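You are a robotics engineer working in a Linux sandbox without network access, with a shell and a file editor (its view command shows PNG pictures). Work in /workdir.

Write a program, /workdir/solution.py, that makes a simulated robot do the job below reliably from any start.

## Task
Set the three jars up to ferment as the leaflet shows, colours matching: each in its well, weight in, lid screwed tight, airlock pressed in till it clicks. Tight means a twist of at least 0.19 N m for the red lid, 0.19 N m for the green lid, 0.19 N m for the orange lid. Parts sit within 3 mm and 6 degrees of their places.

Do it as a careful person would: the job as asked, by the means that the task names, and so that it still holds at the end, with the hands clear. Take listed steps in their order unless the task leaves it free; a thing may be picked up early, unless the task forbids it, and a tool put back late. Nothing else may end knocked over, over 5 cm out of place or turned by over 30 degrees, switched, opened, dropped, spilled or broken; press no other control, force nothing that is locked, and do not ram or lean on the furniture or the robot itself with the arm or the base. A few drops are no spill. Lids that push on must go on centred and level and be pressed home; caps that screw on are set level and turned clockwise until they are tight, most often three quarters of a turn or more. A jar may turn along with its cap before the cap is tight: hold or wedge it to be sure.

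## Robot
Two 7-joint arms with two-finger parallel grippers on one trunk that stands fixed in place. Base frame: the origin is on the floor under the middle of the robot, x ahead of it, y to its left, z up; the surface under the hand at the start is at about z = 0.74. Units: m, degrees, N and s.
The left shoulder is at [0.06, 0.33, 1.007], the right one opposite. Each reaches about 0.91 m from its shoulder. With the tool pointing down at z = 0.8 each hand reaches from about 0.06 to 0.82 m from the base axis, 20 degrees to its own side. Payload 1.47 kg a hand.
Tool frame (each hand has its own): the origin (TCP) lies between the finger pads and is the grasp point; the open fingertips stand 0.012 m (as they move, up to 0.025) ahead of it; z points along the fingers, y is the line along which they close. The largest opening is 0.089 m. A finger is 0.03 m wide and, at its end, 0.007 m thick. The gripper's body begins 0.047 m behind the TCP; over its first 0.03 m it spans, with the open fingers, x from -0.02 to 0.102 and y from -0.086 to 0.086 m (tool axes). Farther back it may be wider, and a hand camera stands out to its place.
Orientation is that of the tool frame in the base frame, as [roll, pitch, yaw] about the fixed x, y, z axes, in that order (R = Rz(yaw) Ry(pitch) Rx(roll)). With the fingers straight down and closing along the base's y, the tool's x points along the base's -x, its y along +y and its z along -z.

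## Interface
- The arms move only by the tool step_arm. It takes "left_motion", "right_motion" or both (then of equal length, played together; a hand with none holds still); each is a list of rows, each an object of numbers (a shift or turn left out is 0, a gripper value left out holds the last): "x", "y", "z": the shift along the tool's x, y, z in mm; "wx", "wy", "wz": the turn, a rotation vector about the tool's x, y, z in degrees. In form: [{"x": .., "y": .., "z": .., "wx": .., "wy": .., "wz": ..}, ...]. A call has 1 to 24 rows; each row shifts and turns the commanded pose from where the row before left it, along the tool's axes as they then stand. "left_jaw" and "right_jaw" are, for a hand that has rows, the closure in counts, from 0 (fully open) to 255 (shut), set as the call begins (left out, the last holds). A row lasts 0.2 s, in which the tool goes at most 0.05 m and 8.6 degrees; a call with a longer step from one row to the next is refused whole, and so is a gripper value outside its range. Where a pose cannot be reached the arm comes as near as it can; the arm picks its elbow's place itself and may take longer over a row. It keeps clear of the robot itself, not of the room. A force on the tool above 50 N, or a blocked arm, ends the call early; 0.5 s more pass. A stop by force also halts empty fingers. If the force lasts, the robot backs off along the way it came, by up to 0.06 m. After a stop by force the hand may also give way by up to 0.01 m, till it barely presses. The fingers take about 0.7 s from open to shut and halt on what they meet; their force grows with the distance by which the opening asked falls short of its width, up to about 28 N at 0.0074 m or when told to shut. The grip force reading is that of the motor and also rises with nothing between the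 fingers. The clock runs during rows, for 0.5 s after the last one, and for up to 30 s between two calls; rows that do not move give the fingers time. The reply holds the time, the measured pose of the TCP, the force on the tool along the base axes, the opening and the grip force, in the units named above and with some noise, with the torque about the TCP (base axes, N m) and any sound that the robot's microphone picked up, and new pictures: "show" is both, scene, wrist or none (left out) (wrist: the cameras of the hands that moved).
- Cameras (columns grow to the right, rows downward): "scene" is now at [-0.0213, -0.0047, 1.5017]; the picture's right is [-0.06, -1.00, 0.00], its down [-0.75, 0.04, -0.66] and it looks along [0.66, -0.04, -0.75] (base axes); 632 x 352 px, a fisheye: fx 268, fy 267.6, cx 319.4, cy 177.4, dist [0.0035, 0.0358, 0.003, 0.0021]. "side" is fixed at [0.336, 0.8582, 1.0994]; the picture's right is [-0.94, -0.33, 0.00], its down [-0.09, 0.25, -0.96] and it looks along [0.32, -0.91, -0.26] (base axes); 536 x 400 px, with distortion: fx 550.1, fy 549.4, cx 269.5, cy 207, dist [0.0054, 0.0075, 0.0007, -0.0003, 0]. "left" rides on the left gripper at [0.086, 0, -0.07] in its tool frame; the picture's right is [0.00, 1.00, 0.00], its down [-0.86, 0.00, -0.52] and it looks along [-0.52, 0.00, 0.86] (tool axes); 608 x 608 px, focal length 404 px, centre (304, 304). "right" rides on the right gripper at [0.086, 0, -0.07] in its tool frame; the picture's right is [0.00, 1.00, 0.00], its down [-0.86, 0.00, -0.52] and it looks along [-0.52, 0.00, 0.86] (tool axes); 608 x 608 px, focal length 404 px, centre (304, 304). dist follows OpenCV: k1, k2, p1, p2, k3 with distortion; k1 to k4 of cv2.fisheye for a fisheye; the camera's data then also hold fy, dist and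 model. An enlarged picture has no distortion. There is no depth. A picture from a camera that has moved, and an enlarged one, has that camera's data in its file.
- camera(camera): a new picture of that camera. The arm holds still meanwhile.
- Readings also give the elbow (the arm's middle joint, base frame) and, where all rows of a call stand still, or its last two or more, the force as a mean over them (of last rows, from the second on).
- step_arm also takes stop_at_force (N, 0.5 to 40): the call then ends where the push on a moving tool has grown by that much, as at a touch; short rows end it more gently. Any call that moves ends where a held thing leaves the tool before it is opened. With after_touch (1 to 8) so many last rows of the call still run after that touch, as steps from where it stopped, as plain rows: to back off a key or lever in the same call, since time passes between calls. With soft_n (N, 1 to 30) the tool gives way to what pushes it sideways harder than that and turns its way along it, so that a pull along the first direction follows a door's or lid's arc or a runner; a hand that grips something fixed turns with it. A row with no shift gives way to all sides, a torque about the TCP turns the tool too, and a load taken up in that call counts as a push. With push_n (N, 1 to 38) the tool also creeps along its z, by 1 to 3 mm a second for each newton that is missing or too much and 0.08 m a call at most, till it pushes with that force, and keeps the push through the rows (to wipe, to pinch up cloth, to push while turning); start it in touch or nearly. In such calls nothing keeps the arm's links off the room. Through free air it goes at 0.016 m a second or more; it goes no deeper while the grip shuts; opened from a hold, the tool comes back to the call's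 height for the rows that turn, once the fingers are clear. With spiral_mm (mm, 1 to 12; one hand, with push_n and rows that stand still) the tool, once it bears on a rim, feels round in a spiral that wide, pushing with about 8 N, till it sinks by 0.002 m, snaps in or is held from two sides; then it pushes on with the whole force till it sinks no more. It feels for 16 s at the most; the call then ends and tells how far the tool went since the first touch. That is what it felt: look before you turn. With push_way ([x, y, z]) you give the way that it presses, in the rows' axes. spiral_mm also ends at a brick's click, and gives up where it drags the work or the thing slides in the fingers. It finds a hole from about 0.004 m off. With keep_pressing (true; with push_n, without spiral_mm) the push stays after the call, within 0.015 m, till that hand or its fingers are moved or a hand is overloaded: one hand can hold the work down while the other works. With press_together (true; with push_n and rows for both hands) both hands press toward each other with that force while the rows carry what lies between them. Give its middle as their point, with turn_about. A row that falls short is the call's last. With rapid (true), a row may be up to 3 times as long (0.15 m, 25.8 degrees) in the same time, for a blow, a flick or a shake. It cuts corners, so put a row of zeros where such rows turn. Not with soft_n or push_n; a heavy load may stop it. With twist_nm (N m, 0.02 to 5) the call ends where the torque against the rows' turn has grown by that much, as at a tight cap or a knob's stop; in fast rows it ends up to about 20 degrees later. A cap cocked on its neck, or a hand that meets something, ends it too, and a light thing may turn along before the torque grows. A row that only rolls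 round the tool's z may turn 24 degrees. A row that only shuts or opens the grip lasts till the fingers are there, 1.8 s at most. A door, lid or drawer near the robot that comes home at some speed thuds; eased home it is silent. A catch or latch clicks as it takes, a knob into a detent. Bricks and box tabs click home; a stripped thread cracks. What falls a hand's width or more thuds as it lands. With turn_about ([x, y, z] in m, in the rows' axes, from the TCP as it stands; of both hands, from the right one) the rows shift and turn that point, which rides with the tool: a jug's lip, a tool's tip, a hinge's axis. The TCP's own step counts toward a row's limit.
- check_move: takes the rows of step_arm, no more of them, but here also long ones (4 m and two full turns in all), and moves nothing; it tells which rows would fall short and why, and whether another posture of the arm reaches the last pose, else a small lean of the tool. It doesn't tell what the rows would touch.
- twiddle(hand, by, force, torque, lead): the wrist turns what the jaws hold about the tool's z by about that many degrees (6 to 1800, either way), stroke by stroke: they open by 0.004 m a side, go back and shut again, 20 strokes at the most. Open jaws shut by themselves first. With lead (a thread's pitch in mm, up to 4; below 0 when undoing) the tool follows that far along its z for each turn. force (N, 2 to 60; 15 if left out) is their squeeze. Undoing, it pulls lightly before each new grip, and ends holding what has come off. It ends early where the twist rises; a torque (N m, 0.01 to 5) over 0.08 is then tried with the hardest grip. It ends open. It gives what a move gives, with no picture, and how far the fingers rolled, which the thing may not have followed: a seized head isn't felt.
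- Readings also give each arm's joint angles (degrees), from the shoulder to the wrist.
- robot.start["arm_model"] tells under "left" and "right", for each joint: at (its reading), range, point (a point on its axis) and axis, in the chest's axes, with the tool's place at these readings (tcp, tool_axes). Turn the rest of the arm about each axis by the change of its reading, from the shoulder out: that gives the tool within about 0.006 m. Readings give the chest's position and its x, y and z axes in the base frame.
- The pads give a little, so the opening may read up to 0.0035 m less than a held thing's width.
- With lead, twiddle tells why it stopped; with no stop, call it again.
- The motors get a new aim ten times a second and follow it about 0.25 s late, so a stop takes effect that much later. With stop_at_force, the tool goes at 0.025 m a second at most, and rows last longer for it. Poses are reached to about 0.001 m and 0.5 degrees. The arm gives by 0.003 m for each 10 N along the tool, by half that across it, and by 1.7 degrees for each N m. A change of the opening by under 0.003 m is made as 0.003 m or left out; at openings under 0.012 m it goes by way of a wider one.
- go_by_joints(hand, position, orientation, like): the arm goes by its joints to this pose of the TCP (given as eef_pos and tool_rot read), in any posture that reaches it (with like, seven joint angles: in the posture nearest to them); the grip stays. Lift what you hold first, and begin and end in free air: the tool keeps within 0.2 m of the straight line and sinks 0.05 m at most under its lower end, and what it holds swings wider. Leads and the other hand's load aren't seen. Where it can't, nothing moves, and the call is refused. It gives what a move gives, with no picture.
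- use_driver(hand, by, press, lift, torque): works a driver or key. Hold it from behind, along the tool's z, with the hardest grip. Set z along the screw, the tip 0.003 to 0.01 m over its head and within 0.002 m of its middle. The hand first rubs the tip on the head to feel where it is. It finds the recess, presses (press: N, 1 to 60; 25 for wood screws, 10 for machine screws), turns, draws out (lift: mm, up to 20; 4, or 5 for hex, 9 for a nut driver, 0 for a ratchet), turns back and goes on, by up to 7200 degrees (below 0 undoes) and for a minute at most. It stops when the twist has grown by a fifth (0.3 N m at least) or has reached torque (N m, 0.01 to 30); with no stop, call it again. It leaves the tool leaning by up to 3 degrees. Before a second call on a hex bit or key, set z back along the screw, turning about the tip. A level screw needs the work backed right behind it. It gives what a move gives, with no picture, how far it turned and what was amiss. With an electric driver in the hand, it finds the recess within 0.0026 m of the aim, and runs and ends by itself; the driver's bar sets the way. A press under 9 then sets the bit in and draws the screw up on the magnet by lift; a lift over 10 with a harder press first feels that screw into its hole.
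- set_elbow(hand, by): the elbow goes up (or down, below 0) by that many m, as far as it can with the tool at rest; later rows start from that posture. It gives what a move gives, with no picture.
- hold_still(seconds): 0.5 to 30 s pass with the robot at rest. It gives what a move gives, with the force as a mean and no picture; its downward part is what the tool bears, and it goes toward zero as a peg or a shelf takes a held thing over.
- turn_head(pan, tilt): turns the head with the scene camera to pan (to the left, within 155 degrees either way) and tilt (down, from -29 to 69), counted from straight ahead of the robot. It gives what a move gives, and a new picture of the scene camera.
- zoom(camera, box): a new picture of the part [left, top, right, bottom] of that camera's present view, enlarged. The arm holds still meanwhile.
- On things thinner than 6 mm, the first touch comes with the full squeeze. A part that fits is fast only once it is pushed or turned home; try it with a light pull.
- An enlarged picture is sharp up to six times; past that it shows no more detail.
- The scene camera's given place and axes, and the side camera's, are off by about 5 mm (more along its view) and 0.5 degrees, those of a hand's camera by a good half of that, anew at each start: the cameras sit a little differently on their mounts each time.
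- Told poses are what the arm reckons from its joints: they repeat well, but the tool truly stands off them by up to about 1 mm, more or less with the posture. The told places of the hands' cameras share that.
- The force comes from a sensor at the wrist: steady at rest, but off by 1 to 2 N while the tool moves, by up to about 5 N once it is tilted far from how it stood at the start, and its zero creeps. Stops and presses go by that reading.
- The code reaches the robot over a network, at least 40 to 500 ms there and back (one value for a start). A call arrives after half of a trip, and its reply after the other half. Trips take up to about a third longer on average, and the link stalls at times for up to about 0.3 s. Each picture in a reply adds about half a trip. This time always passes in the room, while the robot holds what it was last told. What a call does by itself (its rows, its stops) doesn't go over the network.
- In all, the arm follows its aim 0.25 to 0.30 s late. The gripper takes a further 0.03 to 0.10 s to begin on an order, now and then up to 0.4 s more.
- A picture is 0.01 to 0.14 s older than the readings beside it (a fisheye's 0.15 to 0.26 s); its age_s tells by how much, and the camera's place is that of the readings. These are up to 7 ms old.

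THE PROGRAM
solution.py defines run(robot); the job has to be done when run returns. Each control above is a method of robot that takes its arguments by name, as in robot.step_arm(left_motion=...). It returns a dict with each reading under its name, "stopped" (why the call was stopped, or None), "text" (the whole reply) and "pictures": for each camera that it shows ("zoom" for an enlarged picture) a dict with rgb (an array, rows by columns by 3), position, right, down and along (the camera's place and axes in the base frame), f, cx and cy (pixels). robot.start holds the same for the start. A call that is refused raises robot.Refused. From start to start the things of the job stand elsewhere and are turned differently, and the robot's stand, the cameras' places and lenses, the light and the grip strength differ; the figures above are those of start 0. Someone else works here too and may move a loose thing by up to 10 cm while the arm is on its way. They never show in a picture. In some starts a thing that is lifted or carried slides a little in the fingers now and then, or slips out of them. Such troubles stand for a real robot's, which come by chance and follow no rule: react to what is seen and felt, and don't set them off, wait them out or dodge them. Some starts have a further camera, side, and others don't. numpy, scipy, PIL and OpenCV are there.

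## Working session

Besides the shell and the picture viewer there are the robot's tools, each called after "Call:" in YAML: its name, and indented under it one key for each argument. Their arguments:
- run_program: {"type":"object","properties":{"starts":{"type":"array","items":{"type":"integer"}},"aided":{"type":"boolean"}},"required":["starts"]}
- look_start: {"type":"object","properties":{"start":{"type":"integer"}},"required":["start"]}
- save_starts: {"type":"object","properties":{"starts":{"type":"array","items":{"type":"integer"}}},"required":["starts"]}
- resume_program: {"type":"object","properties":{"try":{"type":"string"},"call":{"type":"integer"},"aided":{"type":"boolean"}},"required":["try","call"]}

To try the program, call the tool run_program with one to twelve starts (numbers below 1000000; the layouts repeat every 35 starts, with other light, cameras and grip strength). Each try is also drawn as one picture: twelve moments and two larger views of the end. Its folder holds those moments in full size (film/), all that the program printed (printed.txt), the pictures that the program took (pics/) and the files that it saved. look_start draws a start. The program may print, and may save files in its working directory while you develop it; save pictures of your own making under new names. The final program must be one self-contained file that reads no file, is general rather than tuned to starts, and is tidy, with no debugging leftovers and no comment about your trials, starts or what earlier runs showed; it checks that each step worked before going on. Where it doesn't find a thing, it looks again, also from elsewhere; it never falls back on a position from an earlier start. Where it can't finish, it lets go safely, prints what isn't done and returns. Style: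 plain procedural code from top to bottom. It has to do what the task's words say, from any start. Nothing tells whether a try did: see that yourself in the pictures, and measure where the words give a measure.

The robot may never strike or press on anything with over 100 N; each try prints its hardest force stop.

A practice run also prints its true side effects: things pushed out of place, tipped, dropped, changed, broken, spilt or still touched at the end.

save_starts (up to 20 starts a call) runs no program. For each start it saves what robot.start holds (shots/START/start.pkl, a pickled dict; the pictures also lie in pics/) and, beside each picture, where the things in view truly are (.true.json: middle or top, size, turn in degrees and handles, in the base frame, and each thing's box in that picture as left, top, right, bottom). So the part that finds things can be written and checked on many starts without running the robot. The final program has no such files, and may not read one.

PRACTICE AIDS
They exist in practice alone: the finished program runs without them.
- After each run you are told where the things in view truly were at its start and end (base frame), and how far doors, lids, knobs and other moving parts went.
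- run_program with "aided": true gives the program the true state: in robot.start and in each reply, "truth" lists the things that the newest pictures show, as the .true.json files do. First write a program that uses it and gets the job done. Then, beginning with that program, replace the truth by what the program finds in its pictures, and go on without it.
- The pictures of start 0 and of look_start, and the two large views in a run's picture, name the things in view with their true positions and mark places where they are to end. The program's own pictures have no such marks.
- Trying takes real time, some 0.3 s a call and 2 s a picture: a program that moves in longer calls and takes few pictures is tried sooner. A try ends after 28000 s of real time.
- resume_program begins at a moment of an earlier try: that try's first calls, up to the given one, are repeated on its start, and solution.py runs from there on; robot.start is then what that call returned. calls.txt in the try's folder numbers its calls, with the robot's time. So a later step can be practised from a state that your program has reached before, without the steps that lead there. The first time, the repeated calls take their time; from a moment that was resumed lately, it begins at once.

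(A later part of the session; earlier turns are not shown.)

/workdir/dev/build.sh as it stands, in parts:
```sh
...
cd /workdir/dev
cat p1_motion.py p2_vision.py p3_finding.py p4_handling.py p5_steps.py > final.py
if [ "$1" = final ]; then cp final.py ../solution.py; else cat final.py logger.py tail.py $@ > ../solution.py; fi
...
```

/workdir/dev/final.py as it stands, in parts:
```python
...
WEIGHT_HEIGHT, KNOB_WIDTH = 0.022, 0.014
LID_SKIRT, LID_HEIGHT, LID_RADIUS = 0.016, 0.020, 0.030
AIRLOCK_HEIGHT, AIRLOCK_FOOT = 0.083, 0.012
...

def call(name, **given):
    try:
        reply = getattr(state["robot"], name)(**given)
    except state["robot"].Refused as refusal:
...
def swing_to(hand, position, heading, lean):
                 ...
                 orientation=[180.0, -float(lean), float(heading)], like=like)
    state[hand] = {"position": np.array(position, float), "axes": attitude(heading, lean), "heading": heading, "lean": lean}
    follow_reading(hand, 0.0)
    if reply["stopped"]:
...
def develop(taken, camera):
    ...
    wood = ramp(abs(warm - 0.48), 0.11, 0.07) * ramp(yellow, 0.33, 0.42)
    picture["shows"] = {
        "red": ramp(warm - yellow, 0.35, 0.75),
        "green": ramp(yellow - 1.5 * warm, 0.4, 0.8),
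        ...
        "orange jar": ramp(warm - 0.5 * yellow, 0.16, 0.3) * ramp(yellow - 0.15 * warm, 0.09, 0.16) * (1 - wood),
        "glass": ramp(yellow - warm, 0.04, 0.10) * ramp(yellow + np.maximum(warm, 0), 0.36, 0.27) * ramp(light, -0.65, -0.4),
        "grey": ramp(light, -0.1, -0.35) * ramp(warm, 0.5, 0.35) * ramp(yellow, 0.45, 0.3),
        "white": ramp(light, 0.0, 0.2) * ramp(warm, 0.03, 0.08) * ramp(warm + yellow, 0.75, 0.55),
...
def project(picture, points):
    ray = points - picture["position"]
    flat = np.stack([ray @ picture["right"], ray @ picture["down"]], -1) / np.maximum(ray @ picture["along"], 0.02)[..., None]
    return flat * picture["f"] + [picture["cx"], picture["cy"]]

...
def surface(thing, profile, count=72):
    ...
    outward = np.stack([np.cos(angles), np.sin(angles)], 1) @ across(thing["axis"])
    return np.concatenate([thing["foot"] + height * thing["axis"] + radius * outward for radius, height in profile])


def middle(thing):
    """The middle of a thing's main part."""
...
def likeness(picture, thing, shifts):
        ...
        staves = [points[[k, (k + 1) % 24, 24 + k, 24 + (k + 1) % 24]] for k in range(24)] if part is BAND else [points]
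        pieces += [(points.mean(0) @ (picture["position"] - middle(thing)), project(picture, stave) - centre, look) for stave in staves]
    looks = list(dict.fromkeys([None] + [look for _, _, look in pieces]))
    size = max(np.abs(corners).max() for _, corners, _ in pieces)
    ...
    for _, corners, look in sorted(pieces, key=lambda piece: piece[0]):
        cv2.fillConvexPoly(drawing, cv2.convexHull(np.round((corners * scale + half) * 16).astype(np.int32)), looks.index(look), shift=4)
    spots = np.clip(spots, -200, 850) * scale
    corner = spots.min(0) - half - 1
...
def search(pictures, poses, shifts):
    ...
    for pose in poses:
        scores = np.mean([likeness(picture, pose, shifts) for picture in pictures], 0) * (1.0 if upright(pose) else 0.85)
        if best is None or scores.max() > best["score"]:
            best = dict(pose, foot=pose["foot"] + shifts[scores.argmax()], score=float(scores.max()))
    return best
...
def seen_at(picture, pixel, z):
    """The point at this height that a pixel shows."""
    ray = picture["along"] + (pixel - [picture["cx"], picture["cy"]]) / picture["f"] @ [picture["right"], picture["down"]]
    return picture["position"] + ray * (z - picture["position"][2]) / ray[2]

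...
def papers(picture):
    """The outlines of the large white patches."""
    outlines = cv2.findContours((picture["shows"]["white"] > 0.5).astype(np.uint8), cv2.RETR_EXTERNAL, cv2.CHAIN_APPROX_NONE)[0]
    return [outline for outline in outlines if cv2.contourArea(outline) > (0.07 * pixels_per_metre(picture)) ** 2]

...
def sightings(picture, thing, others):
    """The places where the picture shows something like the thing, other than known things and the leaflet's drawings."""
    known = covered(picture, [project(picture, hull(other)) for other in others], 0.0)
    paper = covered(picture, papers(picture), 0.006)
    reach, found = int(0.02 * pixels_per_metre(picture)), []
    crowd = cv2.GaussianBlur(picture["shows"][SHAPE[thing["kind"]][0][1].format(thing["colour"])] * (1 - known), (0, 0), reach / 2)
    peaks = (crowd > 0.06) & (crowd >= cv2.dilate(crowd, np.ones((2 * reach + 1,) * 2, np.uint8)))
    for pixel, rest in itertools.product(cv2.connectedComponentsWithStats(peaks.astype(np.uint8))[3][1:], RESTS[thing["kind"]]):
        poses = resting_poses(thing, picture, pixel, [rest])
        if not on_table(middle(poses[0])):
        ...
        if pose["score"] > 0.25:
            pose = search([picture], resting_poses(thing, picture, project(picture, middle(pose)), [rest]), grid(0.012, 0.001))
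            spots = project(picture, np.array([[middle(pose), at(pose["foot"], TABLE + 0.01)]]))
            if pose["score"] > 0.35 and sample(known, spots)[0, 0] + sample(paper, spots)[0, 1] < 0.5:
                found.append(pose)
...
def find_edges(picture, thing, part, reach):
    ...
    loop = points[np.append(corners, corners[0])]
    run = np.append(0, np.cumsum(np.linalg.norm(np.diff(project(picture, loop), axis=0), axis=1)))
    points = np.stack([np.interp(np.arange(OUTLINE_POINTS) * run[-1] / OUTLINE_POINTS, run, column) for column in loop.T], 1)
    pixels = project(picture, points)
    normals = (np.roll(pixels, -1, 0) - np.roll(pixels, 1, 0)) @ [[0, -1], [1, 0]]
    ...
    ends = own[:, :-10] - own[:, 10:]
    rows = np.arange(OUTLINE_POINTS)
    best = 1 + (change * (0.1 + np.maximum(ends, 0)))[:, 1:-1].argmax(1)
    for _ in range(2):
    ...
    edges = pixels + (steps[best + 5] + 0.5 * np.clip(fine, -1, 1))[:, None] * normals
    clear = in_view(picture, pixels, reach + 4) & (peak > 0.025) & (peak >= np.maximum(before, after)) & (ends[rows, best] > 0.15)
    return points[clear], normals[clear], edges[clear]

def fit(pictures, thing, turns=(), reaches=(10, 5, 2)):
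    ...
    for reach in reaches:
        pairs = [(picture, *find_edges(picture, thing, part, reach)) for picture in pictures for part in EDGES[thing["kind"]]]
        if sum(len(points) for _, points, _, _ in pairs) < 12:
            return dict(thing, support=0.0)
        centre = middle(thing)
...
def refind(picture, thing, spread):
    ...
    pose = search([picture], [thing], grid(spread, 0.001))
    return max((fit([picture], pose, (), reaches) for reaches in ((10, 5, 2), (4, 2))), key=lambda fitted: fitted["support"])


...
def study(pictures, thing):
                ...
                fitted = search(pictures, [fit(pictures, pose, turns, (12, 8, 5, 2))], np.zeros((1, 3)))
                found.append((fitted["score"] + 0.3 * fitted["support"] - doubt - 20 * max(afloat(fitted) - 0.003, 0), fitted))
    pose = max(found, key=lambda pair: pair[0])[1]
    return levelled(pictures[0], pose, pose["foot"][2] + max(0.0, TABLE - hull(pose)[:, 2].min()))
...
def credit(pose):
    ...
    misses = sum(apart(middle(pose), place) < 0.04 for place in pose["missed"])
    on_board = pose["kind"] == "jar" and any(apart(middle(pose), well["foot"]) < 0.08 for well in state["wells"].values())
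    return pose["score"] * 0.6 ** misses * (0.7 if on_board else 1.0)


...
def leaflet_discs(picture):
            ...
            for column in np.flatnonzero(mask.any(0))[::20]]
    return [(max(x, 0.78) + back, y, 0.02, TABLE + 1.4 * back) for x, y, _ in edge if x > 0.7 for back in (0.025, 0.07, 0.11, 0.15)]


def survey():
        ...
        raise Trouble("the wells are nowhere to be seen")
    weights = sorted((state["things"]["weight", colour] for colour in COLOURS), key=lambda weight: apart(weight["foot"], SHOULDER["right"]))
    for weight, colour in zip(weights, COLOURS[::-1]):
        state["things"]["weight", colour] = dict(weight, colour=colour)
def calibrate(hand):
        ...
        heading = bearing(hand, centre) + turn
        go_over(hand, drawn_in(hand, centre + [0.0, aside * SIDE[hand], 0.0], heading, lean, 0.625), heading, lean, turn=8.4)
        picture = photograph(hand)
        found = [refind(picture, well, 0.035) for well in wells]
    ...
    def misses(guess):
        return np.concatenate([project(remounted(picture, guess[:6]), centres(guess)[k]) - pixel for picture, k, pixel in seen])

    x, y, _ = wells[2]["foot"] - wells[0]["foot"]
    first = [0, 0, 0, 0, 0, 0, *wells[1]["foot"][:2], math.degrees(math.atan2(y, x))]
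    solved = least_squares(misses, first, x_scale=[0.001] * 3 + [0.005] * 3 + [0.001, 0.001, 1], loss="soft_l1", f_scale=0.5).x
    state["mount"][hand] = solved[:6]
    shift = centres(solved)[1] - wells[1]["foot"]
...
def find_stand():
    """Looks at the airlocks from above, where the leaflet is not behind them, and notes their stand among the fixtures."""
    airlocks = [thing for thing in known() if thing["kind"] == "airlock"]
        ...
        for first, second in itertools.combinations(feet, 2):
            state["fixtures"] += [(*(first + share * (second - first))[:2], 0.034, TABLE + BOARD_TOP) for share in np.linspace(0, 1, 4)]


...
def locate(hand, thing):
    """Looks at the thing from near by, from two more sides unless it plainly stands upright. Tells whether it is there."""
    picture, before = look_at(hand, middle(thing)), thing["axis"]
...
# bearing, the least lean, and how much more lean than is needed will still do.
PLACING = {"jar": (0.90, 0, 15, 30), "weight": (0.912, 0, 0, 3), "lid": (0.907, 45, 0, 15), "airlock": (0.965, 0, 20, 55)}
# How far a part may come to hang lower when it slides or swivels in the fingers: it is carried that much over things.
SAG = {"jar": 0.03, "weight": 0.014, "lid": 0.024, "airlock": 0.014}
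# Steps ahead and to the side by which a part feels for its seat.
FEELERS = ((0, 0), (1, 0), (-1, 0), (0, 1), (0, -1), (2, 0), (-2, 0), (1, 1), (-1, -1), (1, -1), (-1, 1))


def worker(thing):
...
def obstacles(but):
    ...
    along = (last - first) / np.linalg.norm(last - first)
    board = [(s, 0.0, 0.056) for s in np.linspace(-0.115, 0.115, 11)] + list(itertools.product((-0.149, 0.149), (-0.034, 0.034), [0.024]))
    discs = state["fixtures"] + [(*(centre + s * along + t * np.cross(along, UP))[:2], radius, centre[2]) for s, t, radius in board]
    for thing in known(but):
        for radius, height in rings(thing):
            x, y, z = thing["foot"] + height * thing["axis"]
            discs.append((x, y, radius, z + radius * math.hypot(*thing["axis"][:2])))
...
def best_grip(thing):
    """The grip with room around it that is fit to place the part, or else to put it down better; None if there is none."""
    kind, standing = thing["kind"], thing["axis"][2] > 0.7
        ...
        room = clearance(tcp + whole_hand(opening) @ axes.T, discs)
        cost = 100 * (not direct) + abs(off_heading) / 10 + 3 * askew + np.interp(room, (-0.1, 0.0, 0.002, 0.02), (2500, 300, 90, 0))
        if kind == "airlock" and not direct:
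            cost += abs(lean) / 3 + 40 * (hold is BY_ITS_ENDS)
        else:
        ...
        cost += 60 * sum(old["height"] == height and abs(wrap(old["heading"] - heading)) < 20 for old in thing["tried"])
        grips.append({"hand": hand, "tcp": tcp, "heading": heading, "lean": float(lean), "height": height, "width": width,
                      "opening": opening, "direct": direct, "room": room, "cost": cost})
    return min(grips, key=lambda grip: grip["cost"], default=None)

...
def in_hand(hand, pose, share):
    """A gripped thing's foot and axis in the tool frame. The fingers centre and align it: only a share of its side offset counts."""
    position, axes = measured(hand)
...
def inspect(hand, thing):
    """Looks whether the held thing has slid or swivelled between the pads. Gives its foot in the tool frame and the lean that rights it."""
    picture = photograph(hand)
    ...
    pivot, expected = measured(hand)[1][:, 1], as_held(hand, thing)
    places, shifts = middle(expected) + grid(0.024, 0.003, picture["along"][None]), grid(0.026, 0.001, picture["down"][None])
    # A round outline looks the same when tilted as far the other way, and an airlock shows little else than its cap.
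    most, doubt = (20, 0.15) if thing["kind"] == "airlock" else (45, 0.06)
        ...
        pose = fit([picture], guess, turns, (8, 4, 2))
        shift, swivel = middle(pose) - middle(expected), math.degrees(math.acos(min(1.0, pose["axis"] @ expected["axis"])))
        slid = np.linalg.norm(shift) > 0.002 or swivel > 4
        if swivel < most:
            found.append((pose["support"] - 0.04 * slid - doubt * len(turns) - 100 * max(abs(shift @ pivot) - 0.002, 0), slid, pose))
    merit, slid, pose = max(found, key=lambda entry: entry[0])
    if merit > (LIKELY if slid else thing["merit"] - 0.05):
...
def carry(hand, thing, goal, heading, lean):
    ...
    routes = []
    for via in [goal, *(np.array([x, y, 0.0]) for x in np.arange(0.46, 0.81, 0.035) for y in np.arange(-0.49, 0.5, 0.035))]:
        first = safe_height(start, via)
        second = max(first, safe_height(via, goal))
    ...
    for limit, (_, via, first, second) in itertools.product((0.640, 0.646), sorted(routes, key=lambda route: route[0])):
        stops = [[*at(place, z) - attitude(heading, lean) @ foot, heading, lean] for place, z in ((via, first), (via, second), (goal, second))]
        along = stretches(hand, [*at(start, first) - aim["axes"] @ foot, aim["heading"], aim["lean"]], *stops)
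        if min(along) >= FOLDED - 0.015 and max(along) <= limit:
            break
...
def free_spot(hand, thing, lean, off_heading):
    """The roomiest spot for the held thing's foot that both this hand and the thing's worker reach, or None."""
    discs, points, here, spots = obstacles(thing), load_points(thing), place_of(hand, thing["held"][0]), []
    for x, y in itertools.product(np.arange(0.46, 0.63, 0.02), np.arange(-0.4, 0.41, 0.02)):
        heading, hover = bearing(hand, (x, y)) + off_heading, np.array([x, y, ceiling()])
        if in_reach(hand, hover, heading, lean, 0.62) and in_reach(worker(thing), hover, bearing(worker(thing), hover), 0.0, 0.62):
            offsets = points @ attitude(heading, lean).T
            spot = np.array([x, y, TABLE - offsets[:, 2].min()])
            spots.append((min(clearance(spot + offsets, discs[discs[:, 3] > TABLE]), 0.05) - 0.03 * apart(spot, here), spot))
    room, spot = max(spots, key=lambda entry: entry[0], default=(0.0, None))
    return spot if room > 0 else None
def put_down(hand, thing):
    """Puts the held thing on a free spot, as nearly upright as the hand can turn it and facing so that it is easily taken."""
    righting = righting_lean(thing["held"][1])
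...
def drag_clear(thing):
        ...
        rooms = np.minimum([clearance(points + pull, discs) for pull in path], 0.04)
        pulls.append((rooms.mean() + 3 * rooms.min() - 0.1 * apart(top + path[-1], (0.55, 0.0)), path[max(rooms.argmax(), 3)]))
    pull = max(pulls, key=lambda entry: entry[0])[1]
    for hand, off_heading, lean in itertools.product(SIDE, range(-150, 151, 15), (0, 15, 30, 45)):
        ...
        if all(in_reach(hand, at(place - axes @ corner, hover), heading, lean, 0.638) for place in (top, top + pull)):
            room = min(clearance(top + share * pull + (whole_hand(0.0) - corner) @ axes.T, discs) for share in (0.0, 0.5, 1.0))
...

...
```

```bash
cd /workdir/dev; mkdir -p bak042; cp p?_*.py bak042/; cat > tidy1.py <<'E'
from ed import rep
a='p1_motion.py'
rep(a,'LID_SKIRT, LID_HEIGHT, LID_RADIUS = 0.016, 0.020, 0.030','LID_HEIGHT, LID_RADIUS = 0.020, 0.030')
rep(a,'''    state[hand] = {"position": np.array(position, float), "axes": attitude(heading, lean), "heading": heading, "lean": lean}
''','''    state[hand] = dict(position=np.array(position, float), axes=attitude(heading, lean), heading=heading, lean=lean)
''')
rep(a,'''def call(name, **given):
''','''def call(name, **given):
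    """Runs a control of the robot, keeps its readings and counts the clicks that were heard."""
''')
a='p2_vision.py'
rep(a,'''        "glass": ramp(yellow - warm, 0.04, 0.10) * ramp(yellow + np.maximum(warm, 0), 0.36, 0.27) * ramp(light, -0.65, -0.4),
''','''        "glass": ramp(yellow - warm, 0.04, 0.10) * pale * ramp(light, -0.65, -0.4),
''')
rep(a,'''    picture["shows"] = {
''','''    pale = ramp(yellow + np.maximum(warm, 0), 0.36, 0.27)
    picture["shows"] = {
''')
rep(a,'''    flat = np.stack([ray @ picture["right"], ray @ picture["down"]], -1) / np.maximum(ray @ picture["along"], 0.02)[..., None]
''','''    depth = np.maximum(ray @ picture["along"], 0.02)
    flat = np.stack([ray @ picture["right"], ray @ picture["down"]], -1) / depth[..., None]
''')
rep(a,'''        pieces += [(points.mean(0) @ (picture["position"] - middle(thing)), project(picture, stave) - centre, look) for stave in staves]
''','''        nearness = points.mean(0) @ (picture["position"] - middle(thing))
        pieces += [(nearness, project(picture, stave) - centre, look) for stave in staves]
''')
rep(a,'''        cv2.fillConvexPoly(drawing, cv2.convexHull(np.round((corners * scale + half) * 16).astype(np.int32)), looks.index(look), shift=4)
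''','''        outline = cv2.convexHull(np.round((corners * scale + half) * 16).astype(np.int32))
        cv2.fillConvexPoly(drawing, outline, looks.index(look), shift=4)
''')
rep(a,'''        scores = np.mean([likeness(picture, pose, shifts) for picture in pictures], 0) * (1.0 if upright(pose) else 0.85)
''','''        scores = np.mean([likeness(picture, pose, shifts) for picture in pictures], 0)
        scores *= 1.0 if upright(pose) else 0.85
''')
rep(a,'''    ray = picture["along"] + (pixel - [picture["cx"], picture["cy"]]) / picture["f"] @ [picture["right"], picture["down"]]
''','''    flat = (pixel - [picture["cx"], picture["cy"]]) / picture["f"]
    ray = picture["along"] + flat @ [picture["right"], picture["down"]]
''')
rep(a,'''    outlines = cv2.findContours((picture["shows"]["white"] > 0.5).astype(np.uint8), cv2.RETR_EXTERNAL, cv2.CHAIN_APPROX_NONE)[0]
''','''    white = (picture["shows"]["white"] > 0.5).astype(np.uint8)
    outlines = cv2.findContours(white, cv2.RETR_EXTERNAL, cv2.CHAIN_APPROX_NONE)[0]
''')
rep(a,'''    """The places where the picture shows something like the thing, other than known things and the leaflet's drawings."""
    known = covered(''','''    """The places where the picture shows something like the thing, but for the others and the leaflet's drawings."""
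    taken = covered(''')
rep(a,'''    crowd = cv2.GaussianBlur(picture["shows"][SHAPE[thing["kind"]][0][1].format(thing["colour"])] * (1 - known), (0, 0), reach / 2)
''','''    look = SHAPE[thing["kind"]][0][1].format(thing["colour"])
    crowd = cv2.GaussianBlur(picture["shows"][look] * (1 - taken), (0, 0), reach / 2)
''')
rep(a,'''    for pixel, rest in itertools.product(cv2.connectedComponentsWithStats(peaks.astype(np.uint8))[3][1:], RESTS[thing["kind"]]):
''','''    pixels = cv2.connectedComponentsWithStats(peaks.astype(np.uint8))[3][1:]
    for pixel, rest in itertools.product(pixels, RESTS[thing["kind"]]):
''')
rep(a,'''            pose = search([picture], resting_poses(thing, picture, project(picture, middle(pose)), [rest]), grid(0.012, 0.001))
''','''            poses = resting_poses(thing, picture, project(picture, middle(pose)), [rest])
            pose = search([picture], poses, grid(0.012, 0.001))
''')
rep(a,'sample(known, spots)','sample(taken, spots)')
rep(a,'''    run = np.append(0, np.cumsum(np.linalg.norm(np.diff(project(picture, loop), axis=0), axis=1)))
    points = np.stack([np.interp(np.arange(OUTLINE_POINTS) * run[-1] / OUTLINE_POINTS, run, column) for column in loop.T], 1)
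''','''    lengths = np.append(0, np.cumsum(np.linalg.norm(np.diff(project(picture, loop), axis=0), axis=1)))
    rows = np.arange(OUTLINE_POINTS)
    points = np.stack([np.interp(rows * lengths[-1] / OUTLINE_POINTS, lengths, column) for column in loop.T], 1)
''')
rep(a,'''    rows = np.arange(OUTLINE_POINTS)
    best = 1''','''    best = 1''')
rep(a,'''    clear = in_view(picture, pixels, reach + 4) & (peak > 0.025) & (peak >= np.maximum(before, after)) & (ends[rows, best] > 0.15)
''','''    clear = (peak > 0.025) & (peak >= np.maximum(before, after)) & (ends[rows, best] > 0.15)
    clear &= in_view(picture, pixels, reach + 4)
''')
rep(a,'''        pairs = [(picture, *find_edges(picture, thing, part, reach)) for picture in pictures for part in EDGES[thing["kind"]]]
''','''        pairs = [(picture, *find_edges(picture, thing, part, reach))
                 for picture in pictures for part in EDGES[thing["kind"]]]
''')
rep(a,'''            return np.concatenate([
                ((project(picture, points + change[:3] + np.cross(change[3:] @ turns, points - centre)) - edges) * normals).sum(1)
                for picture, points, normals, edges in pairs])
''','''            shift, turn = change[:3], change[3:] @ turns
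            return np.concatenate([
                ((project(picture, points + shift + np.cross(turn, points - centre)) - edges) * normals).sum(1)
                for picture, points, normals, edges in pairs])
''')
rep(a,'''    return max((fit([picture], pose, (), reaches) for reaches in ((10, 5, 2), (4, 2))), key=lambda fitted: fitted["support"])
''','''    fits = [fit([picture], pose, (), reaches) for reaches in ((10, 5, 2), (4, 2))]
    return max(fits, key=lambda fitted: fitted["support"])
''')
rep(a,'''                found.append((fitted["score"] + 0.3 * fitted["support"] - doubt - 20 * max(afloat(fitted) - 0.003, 0), fitted))
''','''                merit = fitted["score"] + 0.3 * fitted["support"] - doubt - 20 * max(afloat(fitted) - 0.003, 0)
                found.append((merit, fitted))
''')
a='p3_finding.py'
rep(a,'''    on_board = pose["kind"] == "jar" and any(apart(middle(pose), well["foot"]) < 0.08 for well in state["wells"].values())
    return pose["score"] * 0.6 ** misses * (0.7 if on_board else 1.0)
''','''    on_board = any(apart(middle(pose), well["foot"]) < 0.08 for well in state["wells"].values())
    return pose["score"] * 0.6 ** misses * (0.7 if on_board and pose["kind"] == "jar" else 1.0)
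''')
rep(a,'''    return [(max(x, 0.78) + back, y, 0.02, TABLE + 1.4 * back) for x, y, _ in edge if x > 0.7 for back in (0.025, 0.07, 0.11, 0.15)]
''','''    return [(max(x, 0.78) + back, y, 0.02, TABLE + 1.4 * back)
            for x, y, _ in edge if x > 0.7 for back in (0.025, 0.07, 0.11, 0.15)]
''')
rep(a,'''    weights = sorted((state["things"]["weight", colour] for colour in COLOURS), key=lambda weight: apart(weight["foot"], SHOULDER["right"]))
''','''    # The weights are all alike: each is given to the jar on its side.
    weights = [state["things"]["weight", colour] for colour in COLOURS]
    weights.sort(key=lambda weight: apart(weight["foot"], SHOULDER["right"]))
''')
rep(a,'''        go_over(hand, drawn_in(hand, centre + [0.0, aside * SIDE[hand], 0.0], heading, lean, 0.625), heading, lean, turn=8.4)
''','''        tcp = drawn_in(hand, centre + [0.0, aside * SIDE[hand], 0.0], heading, lean, 0.625)
        go_over(hand, tcp, heading, lean, turn=8.4)
''')
rep(a,'''        return np.concatenate([project(remounted(picture, guess[:6]), centres(guess)[k]) - pixel for picture, k, pixel in seen])
''','''        return np.concatenate([project(remounted(picture, guess[:6]), centres(guess)[k]) - pixel
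                               for picture, k, pixel in seen])
''')
rep(a,'''    solved = least_squares(misses, first, x_scale=[0.001] * 3 + [0.005] * 3 + [0.001, 0.001, 1], loss="soft_l1", f_scale=0.5).x
''','''    scales = [0.001] * 3 + [0.005] * 3 + [0.001, 0.001, 1]
    solved = least_squares(misses, first, x_scale=scales, loss="soft_l1", f_scale=0.5).x
''')
rep(a,'''"""Looks at the airlocks from above, where the leaflet is not behind them, and notes their stand among the fixtures."""''','''"""Looks at the airlocks from above, where the leaflet is not behind them, and notes their stand as a fixture."""''')
rep(a,'''            state["fixtures"] += [(*(first + share * (second - first))[:2], 0.034, TABLE + BOARD_TOP) for share in np.linspace(0, 1, 4)]
''','''            state["fixtures"] += [(x, y, 0.034, TABLE + BOARD_TOP) for x, y, _ in np.linspace(first, second, 4)]
''')
rep(a,'''"""Looks at the thing from near by, from two more sides unless it plainly stands upright. Tells whether it is there."""''','''"""Looks at the thing from near by, and from two more sides unless it plainly stands. Tells if it is there."""''')
a='p4_handling.py'
rep(a,'''PLACING = {"jar": (0.90, 0, 15, 30), "weight": (0.912, 0, 0, 3), "lid": (0.907, 45, 0, 15), "airlock": (0.965, 0, 20, 55)}
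''','''PLACING = {
    "jar": (0.90, 0, 15, 30),
    "weight": (0.912, 0, 0, 3),
    "lid": (0.907, 45, 0, 15),
    "airlock": (0.965, 0, 20, 55),
}
''')
rep(a,'''    board = [(s, 0.0, 0.056) for s in np.linspace(-0.115, 0.115, 11)] + list(itertools.product((-0.149, 0.149), (-0.034, 0.034), [0.024]))
    discs = state["fixtures"] + [(*(centre + s * along + t * np.cross(along, UP))[:2], radius, centre[2]) for s, t, radius in board]
''','''    board = [(s, 0.0, 0.056) for s in np.linspace(-0.115, 0.115, 11)]
    board += itertools.product((-0.149, 0.149), (-0.034, 0.034), [0.024])
    discs = [(*(centre + s * along + t * np.cross(along, UP))[:2], radius, centre[2]) for s, t, radius in board]
    discs += state["fixtures"]
''')
rep(a,'''"""The grip with room around it that is fit to place the part, or else to put it down better; None if there is none."""''','''"""The grip with room around it that is fit to place the part, or else to put it down better, or None."""''')
rep(a,'''        cost = 100 * (not direct) + abs(off_heading) / 10 + 3 * askew + np.interp(room, (-0.1, 0.0, 0.002, 0.02), (2500, 300, 90, 0))
''','''        cost = 100 * (not direct) + abs(off_heading) / 10 + 3 * askew
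        cost += np.interp(room, (-0.1, 0.0, 0.002, 0.02), (2500, 300, 90, 0))
''')
rep(a,'''        grips.append({"hand": hand, "tcp": tcp, "heading": heading, "lean": float(lean), "height": height, "width": width,
                      "opening": opening, "direct": direct, "room": room, "cost": cost})
''','''        grips.append(dict(hand=hand, tcp=tcp, heading=heading, lean=float(lean), height=height, width=width,
                          opening=opening, direct=direct, room=room, cost=cost))
''')
rep(a,'''"""A gripped thing's foot and axis in the tool frame. The fingers centre and align it: only a share of its side offset counts."""''','''"""A gripped thing's foot and axis in the tool frame. The fingers centre it: a share of its offset remains."""''')
rep(a,'''"""Looks whether the held thing has slid or swivelled between the pads. Gives its foot in the tool frame and the lean that rights it."""''','''"""Looks whether the held thing has slid or swivelled. Gives its foot in the tool frame and its righting lean."""''')
rep(a,'''    places, shifts = middle(expected) + grid(0.024, 0.003, picture["along"][None]), grid(0.026, 0.001, picture["down"][None])
''','''    places = middle(expected) + grid(0.024, 0.003, picture["along"][None])
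    shifts = grid(0.026, 0.001, picture["down"][None])
''')
rep(a,'''        shift, swivel = middle(pose) - middle(expected), math.degrees(math.acos(min(1.0, pose["axis"] @ expected["axis"])))
''','''        shift = middle(pose) - middle(expected)
        swivel = math.degrees(math.acos(np.clip(pose["axis"] @ expected["axis"], -1.0, 1.0)))
''')
rep(a,'''            found.append((pose["support"] - 0.04 * slid - doubt * len(turns) - 100 * max(abs(shift @ pivot) - 0.002, 0), slid, pose))
''','''            merit = pose["support"] - 0.04 * slid - doubt * len(turns) - 100 * max(abs(shift @ pivot) - 0.002, 0)
            found.append((merit, slid, pose))
''')
rep(a,'''    for via in [goal, *(np.array([x, y, 0.0]) for x in np.arange(0.46, 0.81, 0.035) for y in np.arange(-0.49, 0.5, 0.035))]:
''','''    detours = [np.array([x, y, 0.0]) for x in np.arange(0.46, 0.81, 0.035) for y in np.arange(-0.49, 0.5, 0.035)]
    for via in [goal, *detours]:
''')
rep(a,'''        stops = [[*at(place, z) - attitude(heading, lean) @ foot, heading, lean] for place, z in ((via, first), (via, second), (goal, second))]
''','''        stops = [[*at(place, z) - attitude(heading, lean) @ foot, heading, lean]
                 for place, z in ((via, first), (via, second), (goal, second))]
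''')
rep(a,'''        if in_reach(hand, hover, heading, lean, 0.62) and in_reach(worker(thing), hover, bearing(worker(thing), hover), 0.0, 0.62):
''','''        if in_reach(hand, hover, heading, lean, 0.62) and in_reach(other, hover, bearing(other, hover), 0.0, 0.62):
''')
rep(a,'''    discs, points, here, spots = obstacles(thing), load_points(thing), place_of(hand, thing["held"][0]), []
''','''    discs, points, here = obstacles(thing), load_points(thing), place_of(hand, thing["held"][0])
    other, spots = worker(thing), []
''')
rep(a,'''            spots.append((min(clearance(spot + offsets, discs[discs[:, 3] > TABLE]), 0.05) - 0.03 * apart(spot, here), spot))
''','''            room = clearance(spot + offsets, discs[discs[:, 3] > TABLE])
            spots.append((min(room, 0.05) - 0.03 * apart(spot, here), spot))
''')
rep(a,'''"""Puts the held thing on a free spot, as nearly upright as the hand can turn it and facing so that it is easily taken."""''','''"""Puts the held thing on a free spot, as upright as the hand can turn it and so that it is easily taken."""''')
rep(a,'''        pulls.append((rooms.mean() + 3 * rooms.min() - 0.1 * apart(top + path[-1], (0.55, 0.0)), path[max(rooms.argmax(), 3)]))
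''','''        merit = rooms.mean() + 3 * rooms.min() - 0.1 * apart(top + path[-1], (0.55, 0.0))
        pulls.append((merit, path[max(rooms.argmax(), 3)]))
''')
rep(a,'''            room = min(clearance(top + share * pull + (whole_hand(0.0) - corner) @ axes.T, discs) for share in (0.0, 0.5, 1.0))
''','''            offsets = (whole_hand(0.0) - corner) @ axes.T
            room = min(clearance(top + share * pull + offsets, discs) for share in (0.0, 0.5, 1.0))
''')
rep(a,'''        loose = hull(thing)[:, 2].min() < TABLE + BOARD_TOP + 0.01 and (thing["kind"] in ("weight", "lid") or thing["axis"][2] < 0.5)
''','''        flat = thing["kind"] in ("weight", "lid") or thing["axis"][2] < 0.5
        loose = flat and hull(thing)[:, 2].min() < TABLE + BOARD_TOP + 0.01
''')
a='p5_steps.py'
rep(a,'''# The twist that a lid is given, well over the 0.19 N m that it needs, and the push that keeps its jar from turning along.''','''# The twist that a lid is given, well over the 0.19 N m that it needs, and the push that keeps its jar from turning.''')
rep(a,'''# How far the hand aims below a lid that it turns or lets go of: the push keeps the jar from rocking and jolting its weight.''','''# How far the hand aims below a lid that it turns or lets go of, so that the jar does not rock and jolt its weight.''')
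rep(a,'''"""Presses the jar into its well, so that it holds, and turns the lid on in small steps. Tells whether it got tight."""''','''"""Presses the jar into its well, so that it holds, and turns the lid in small steps. Tells if it got tight."""''')
rep(a,'''"""Puts the airlock into its grommet and presses it home; one that stands in it already gets a harder push from above."""''','''"""Presses the airlock home in its grommet; one that stands in it already gets a harder push from above."""''')
rep(a,'''        seat(hand, airlock, lid["foot"], LID_DOWN + LID_HEIGHT + 0.005, (LID_DOWN + 0.007, LID_DOWN + 0.012), 0.003, 11.0)
''','''        home = (LID_DOWN + 0.007, LID_DOWN + 0.012)
        seat(hand, airlock, lid["foot"], LID_DOWN + LID_HEIGHT + 0.005, home, 0.003, 11.0)
''')
rep(a,'''    state.update(robot=robot, reading=robot.start, hand="left", held=None, clicks=0, top=RIM + 0.008, table={}, fixtures=[])
    state["head shift"], state["mount"] = np.zeros(3), {hand: np.zeros(6) for hand in SIDE}
''','''    """Looks the table over, takes the steps in the leaflet's order and tells what has been done."""
    state.update(robot=robot, reading=robot.start, hand="left", held=None, clicks=0, top=RIM + 0.008)
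    state.update(table={}, fixtures=[], mount={hand: np.zeros(6) for hand in SIDE})
    state["head shift"] = np.zeros(3)
''')
for name,doc in (('jar_is_set(jar)','Tells whether the jar stands in its well; if not, notes just where the well is.'),
                 ('weight_is_in(weight)','Tells whether the weight lies knob up in the middle of its jar.'),
                 ('put_weight_in(weight)','Lowers the weight into its jar by the knob; one that lies in it already is shifted to the middle.'),
                 ('lid_is_tight(lid)','Tells whether the lid has taken the full twist and sits level and all the way down.'),
                 ('screw_lid_on(lid)','Sets the lid level on its jar, unless it sits on the thread already, and screws it tight.'),
                 ('airlock_is_home(airlock)','Tells whether the airlock has clicked and stands in its lid; if not, notes just where the grommet is.'),
                 ('withdraw()','Takes both hands clear of the work.')):
    rep(a,f'def {name}:\n',f'def {name}:\n    """{doc}"""\n')
E
python3 tidy1.py && ./build.sh && awk 'length>120' final.py; cat reg.py | head -40; cat logger.py tail.py
```

```text
1606 ../solution.py
# regression: scores of things at their true places in the recorded look pictures, with the light scaled
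from off2 import *
from multiprocessing import Pool
import re
GAINS=[float(g) for g in sys.argv[1].split(',')]
def looks(run):
    n=None
    for l in open(f'/workdir/runs/{run}/log.txt'):
        if l.startswith('  PIC'): n=int(l.split()[1])
        m=re.match(r'# LOOK (\w+) (\w+) (\w+)',l) or re.match(r'# locate \w+ (True) (\w+) (\w+)',l)
        if m: yield n,m.groups()
def one(run):
    out=collections.defaultdict(list)
    for n,(a,b,c) in looks(run):
        P0=pic(run,n); h=P0['hand']; tab=state['table'][h]
        for gain in GAINS:
            state['table'][h]=tab*gain; P=develop(dict(P0,rgb=np.clip(P0['rgb']*gain,0,255)),h)
            def put(k,*v): out[k,gain].append((*v,f'{run}:{n}'))
            if a=='True':
                t=tru(P0,c,b,state['things'][c,b]['foot'])
                if t and t['tilt']<2: p=refind(P,t,0.006); put(f'loose {c} {b if c!="weight" else ""}',p['score'],p['support'])
                continue
            j=tru(P0,'jar',c); lid=tru(P0,'lid',c); al=tru(P0,'airlock',c)
            if a=='jar_is_set' and b=='False' and (not j or abs(j['foot'][2]-0.748)>0.002):
                p=refind(P,dict(new_thing('mouth',c),foot=at(state['wells'][c]['foot'],0.748)),0.02); put('NO mouth '+c,p['score'],-p['support'])
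            if not j or abs(j['foot'][2]-0.748)>0.002: continue
            on=lid and apart(lid['foot'],j['foot'])<0.005
            if not on:
                p=refind(P,dict(j,kind='mouth'),0.01); put('mouth '+c,p['score'],p['support'])
                w=tru(P0,'weight',c,j['foot']); p=refind(P,dict(new_thing('weight',c),foot=j['foot']+VEG_TOP*UP),0.008)
                put(('weight in ' if w and apart(w['foot'],j['foot'])<0.01 else 'NO weight in ')+c,p['score'],p['support'])
                put('NO lid '+c,search([P],[dict(new_thing('lid',c),foot=at(j['foot'],z)) for z in (LID_DOWN,RIM)],grid(0.025,0.001))['score'],0)
            else:
                hole=sample(P['shows'][c],project(P,lid['foot']+LID_HEIGHT*UP+grid(0.006,0.001))[None]).mean()
                if al and apart(al['foot'],j['foot'])<0.005: put('airlock in '+c,hole,0)
                else: p=refind(P,lid,0.01); put('lid on '+c,p['score'],p['support']); put('NO airlock '+c,hole,0)
    return out
runs=[r for r in sorted(os.listdir('/workdir/runs')) if any(r.startswith(a) for a in sys.argv[2:])]
with Pool(2) as p: O=p.map(one,runs)
for key in sorted({k for o in O for k in o}):


# ---- development only
import pickle, os
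np.set_printoptions(precision=4,suppress=True,linewidth=200)
LOGF=open('log.txt','w'); PICS=[]
def log(*a): LOGF.write(' '.join(map(str,a))+'\n'); LOGF.flush()
class Proxy:
    def __init__(s,r): s.r=r; s.start=r.start; s.Refused=r.Refused; s.n=0; s.truth=r.start.get('truth')
    def __getattr__(s,name):
        def f(**kw):
            s.n+=1
            try: r=getattr(s.r,name)(**kw)
            except Exception as e: log(s.n,name,'REFUSED',e); raise
            if r.get('truth'): s.truth=r['truth']
            h=kw.get('hand') or ('left' if 'left_motion' in kw else 'right' if 'right_motion' in kw else None)
            ex=[l[:260].replace("the commanded pose now lies on the row's line, as far along as the tool got",'') for l in r['text'].split('\n') if not l.startswith(('left_','right_','chest','head','t:','stops so far')) and 'joints allow' not in l and 'times; it has' not in l]
            j=lambda v:' '.join(map(str,v))
            if h and h+'_eef_pos' in r: log(s.n,r['t'],h[0],j(r[h+'_eef_pos']),'|',j(r[h+'_tool_rot']),'F',j(r[h+'_contact_force']),'T',j(r[h+'_wrist_torque']),'g',r[h+'_finger_gap'],'q',j(int(x) for x in r[h+'_joint angles']),*ex)
            elif name!='camera': log(s.n,name,*ex)
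            return r
        return f
def true(name,near=None):
    c=[t for t in state['robot'].truth if t['name']==name]
    if near is not None: c.sort(key=lambda t:apart(t['centre'],near))
    return c[0]
def logtruth(*names):
    for t in state['robot'].truth:
        if any(n in t['name'] for n in names): log('   TRUE',t['name'],t['centre'],t['yaw'],t['tilt'],t['foot_top_z'])


JN={'red':'beet jar','green':'bean jar','orange':'carrot jar'}
import copy, time
def tstr(thing):
    T=state['robot'].truth
    if not T: return ''
    k=thing['kind']; name={'jar':JN[thing['colour']],'mouth':JN[thing['colour']],'weight':'glass weight'}.get(k) or f"{thing['colour']} {k}"
    c=sorted([t for t in T if t['name']==name],key=lambda t:apart(t['centre'],thing['foot']))
    if not c: return 'TRUE unseen'
    H={'jar':0.108,'mouth':0.108,'weight':0.022,'lid':0.020,'airlock':0.083}[k]
    return f"err {np.round((thing['foot']+thing['axis']*H/2-c[0]['centre'])*1000,1)} true tilt {c[0]['tilt']} z {c[0]['foot_top_z'][0]}"
def dstr(t):
    return f"{t['colour']} {t['kind']} {np.round(t['foot'],4)} tilt {math.degrees(math.acos(min(1,t['axis'][2]))):.1f} sc {t.get('score',0):.2f} sup {t.get('support',0):.2f} "+(tstr(t) if t['kind']!='well' else '')
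def hook(name,after=None,before=None):
    f=globals()[name]
    def g(*a,**k):
        if before: before(*a,**k)
        r=f(*a,**k)
        if after: after(r,*a,**k)
        return r
    globals()[name]=g
def keep(r,hand):
    PICS.append(dict(n=state['robot'].n,fixtures=list(state['fixtures']),top=state['top'],hand=hand,mount=state['mount'][hand].copy(),table=state['table'][hand],truth=state['robot'].truth,things=copy.deepcopy(state['things']),wells=copy.deepcopy(state['wells']),reading={k:v for k,v in state['reading'].items() if k.startswith(hand)}))
    log('  PIC',state['robot'].n,hand)
hook('photograph',keep)
hook('survey',lambda r:[log('# survey',dstr(t),'LOST'*t['lost']) for t in [*state['wells'].values(),*state['things'].values()]])
hook('calibrate',lambda r,h:(log('# mount',h,np.round(state['mount'][h]*1000,1),'shift',state['head shift'],[w['foot'] for w in state['wells'].values()]),logtruth('board') if state['robot'].truth else 0))
hook('find_stand',lambda r:[log('# stand',dstr(state['things']['airlock',c])) for c in COLOURS])
hook('locate',lambda r,h,t:log('# locate',h,r,dstr(t)))
hook('study',lambda r,p,t:log('# study',dstr(r),r['axis']))
hook('pick',lambda r,t,g:log('# picked',dstr(t)),lambda t,g:log('# grip',t['colour'],t['kind'],g['hand'],'off %.0f lean %.0f cost %.0f'%(g['heading']-bearing(g['hand'],g['tcp']),g['lean'],g['cost']),'direct' if g['direct'] else 'RELAY'))
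_fit=fit; SUP=[]
def fit(*a,**k):
    r=_fit(*a,**k); SUP.append(r['support']); return r
hook('inspect',lambda r,h,t:log('# inspect',np.round(r[0]*1000,1),'lean %.1f best %.2f'%(r[1],max(SUP)),tstr(as_held(h,t))),lambda h,t:SUP.clear())
hook('drag_clear',lambda r,t:log('# dragged',dstr(t)))
hook('put_down',lambda r,h,t:log('# put down',dstr(t)))
hook('recover',None,lambda:log('# RECOVER'))
hook('tighten',lambda r,*a:log('# tighten',r,np.round((np.array(TW[2::2])-TW[0])[:,3],2).tolist(),'F',np.round((TW[-1]-TW[0])[:3],1)),lambda *a:TW.clear())
TW=[]
hook('load',lambda r,*a:TW.append(r))
hook('press',lambda r,h,z,m,d:log('# press',m,'clicks',state['clicks'],np.round((TW[-1]-z)[:3],1),len(TW),'z %.4f'%place_of(h)[2]),lambda *a:TW.clear())
hook('refind',lambda r,p,t,*a:log('  refind',dstr(r)) if t['kind']!='well' else 0)
def _look(f):
    def g(t):
        r=f(t); log('# LOOK',f.__name__,r,dstr(t) if r or t.get('there') else t['colour']); return r
    return g
STEPS=tuple((k,c,_look(a),b,e) for k,c,a,b,e in STEPS)
_print=print
def print(*a):
    _print(*a); log('# PRINT',*a)
_run=run
def run(robot):
    t0=time.time()
    try: _run(Proxy(robot))
    except Exception as e:
        import traceback; _print('CRASH',repr(e)[:300],[(f.name,f.lineno) for f in traceback.extract_tb(e.__traceback__)][-6:])
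    finally:
        pickle.dump(PICS,open('pics.pkl','wb')); _print('calls',state['robot'].n,'t',state['reading']['t'],'real %.0f cpu %.0f'%(time.time()-t0,time.process_time()))
```

```bash
cd /workdir/dev; python3 - <<'E'
from ed import rep
rep('p4_handling.py','''    return np.maximum(beside, points[:, None, 2] - discs[:, 3]).min()
''','''    return np.maximum(beside, points[:, None, 2] - discs[:, 3]).min(initial=1.0)
''')
rep('p5_steps.py','''    try:
        for hand in ("right", "left"):
            swing_to(hand, parking(hand), bearing(hand, parking(hand)), 0.0)
        prepare(survey)
''','''    for hand in SIDE:
        (position, axes), (_, pitch, yaw) = measured(hand), reading(hand, "tool_rot")
        state[hand] = dict(position=position, axes=axes, heading=float(yaw), lean=-float(pitch))
    try:
        prepare(unfold)
        prepare(survey)
''')
rep('p3_finding.py','''def go_over(''','''def unfold():
    """Takes both arms from where they start into their plain posture, out of the head camera's way."""
    for hand in ("right", "left"):
        swing_to(hand, parking(hand), bearing(hand, parking(hand)), 0.0)


def go_over(''')
E
./build.sh; cat > t50.py <<'E'
# old and new code give the same answers
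from off2 import *
import importlib.util
def load_mod(f):
    s=importlib.util.spec_from_file_location(f,f'/workdir/dev/{f}.py'); m=importlib.util.module_from_spec(s); s.loader.exec_module(m); return m
A,B=load_mod('final_before_tidy'),load_mod('final')
worst=0;cnt=0
for run in ('042_start187','042_start210','041_start183'):
    for n in list(recs(run))[8::9]:
        P=pic(run,n); h=P['hand']; out=[]
        for M in (A,B):
            M.state.update(copy.deepcopy({k:state[k] for k in ('table','things','wells','reading','held')})); M.state.update(fixtures=recs(run)[n]['fixtures'],top=0.864)
            Q=M.develop(P,h); v=[Q['shows'][k].sum() for k in sorted(Q['shows'])]
            for key in (('weight','red'),('lid','green'),('jar','red'),('airlock','orange')):
                t=M.state['things'][key]
                for s in M.sightings(Q,t,M.known(t))[:2]:
                    f=M.fit([Q],s,M.across(s['axis'])); v+=[*s['foot'],s['score'],*f['foot'],f['support'],M.credit(s),*M.refind(Q,s,0.005)['foot']]
                g=M.best_grip(t); v+=[g['cost'],*g['tcp']] if g else []
            out.append(np.array(v,float))
        assert len(out[0])==len(out[1]); worst=max(worst,abs(out[0]-out[1]).max()); cnt+=len(out[0])
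print(cnt,worst)
E
time python3 t50.py
```

```text
1614 ../solution.py
1638 0
real	1m24.911s
user	1m24.963s
sys	0m0.228s
```

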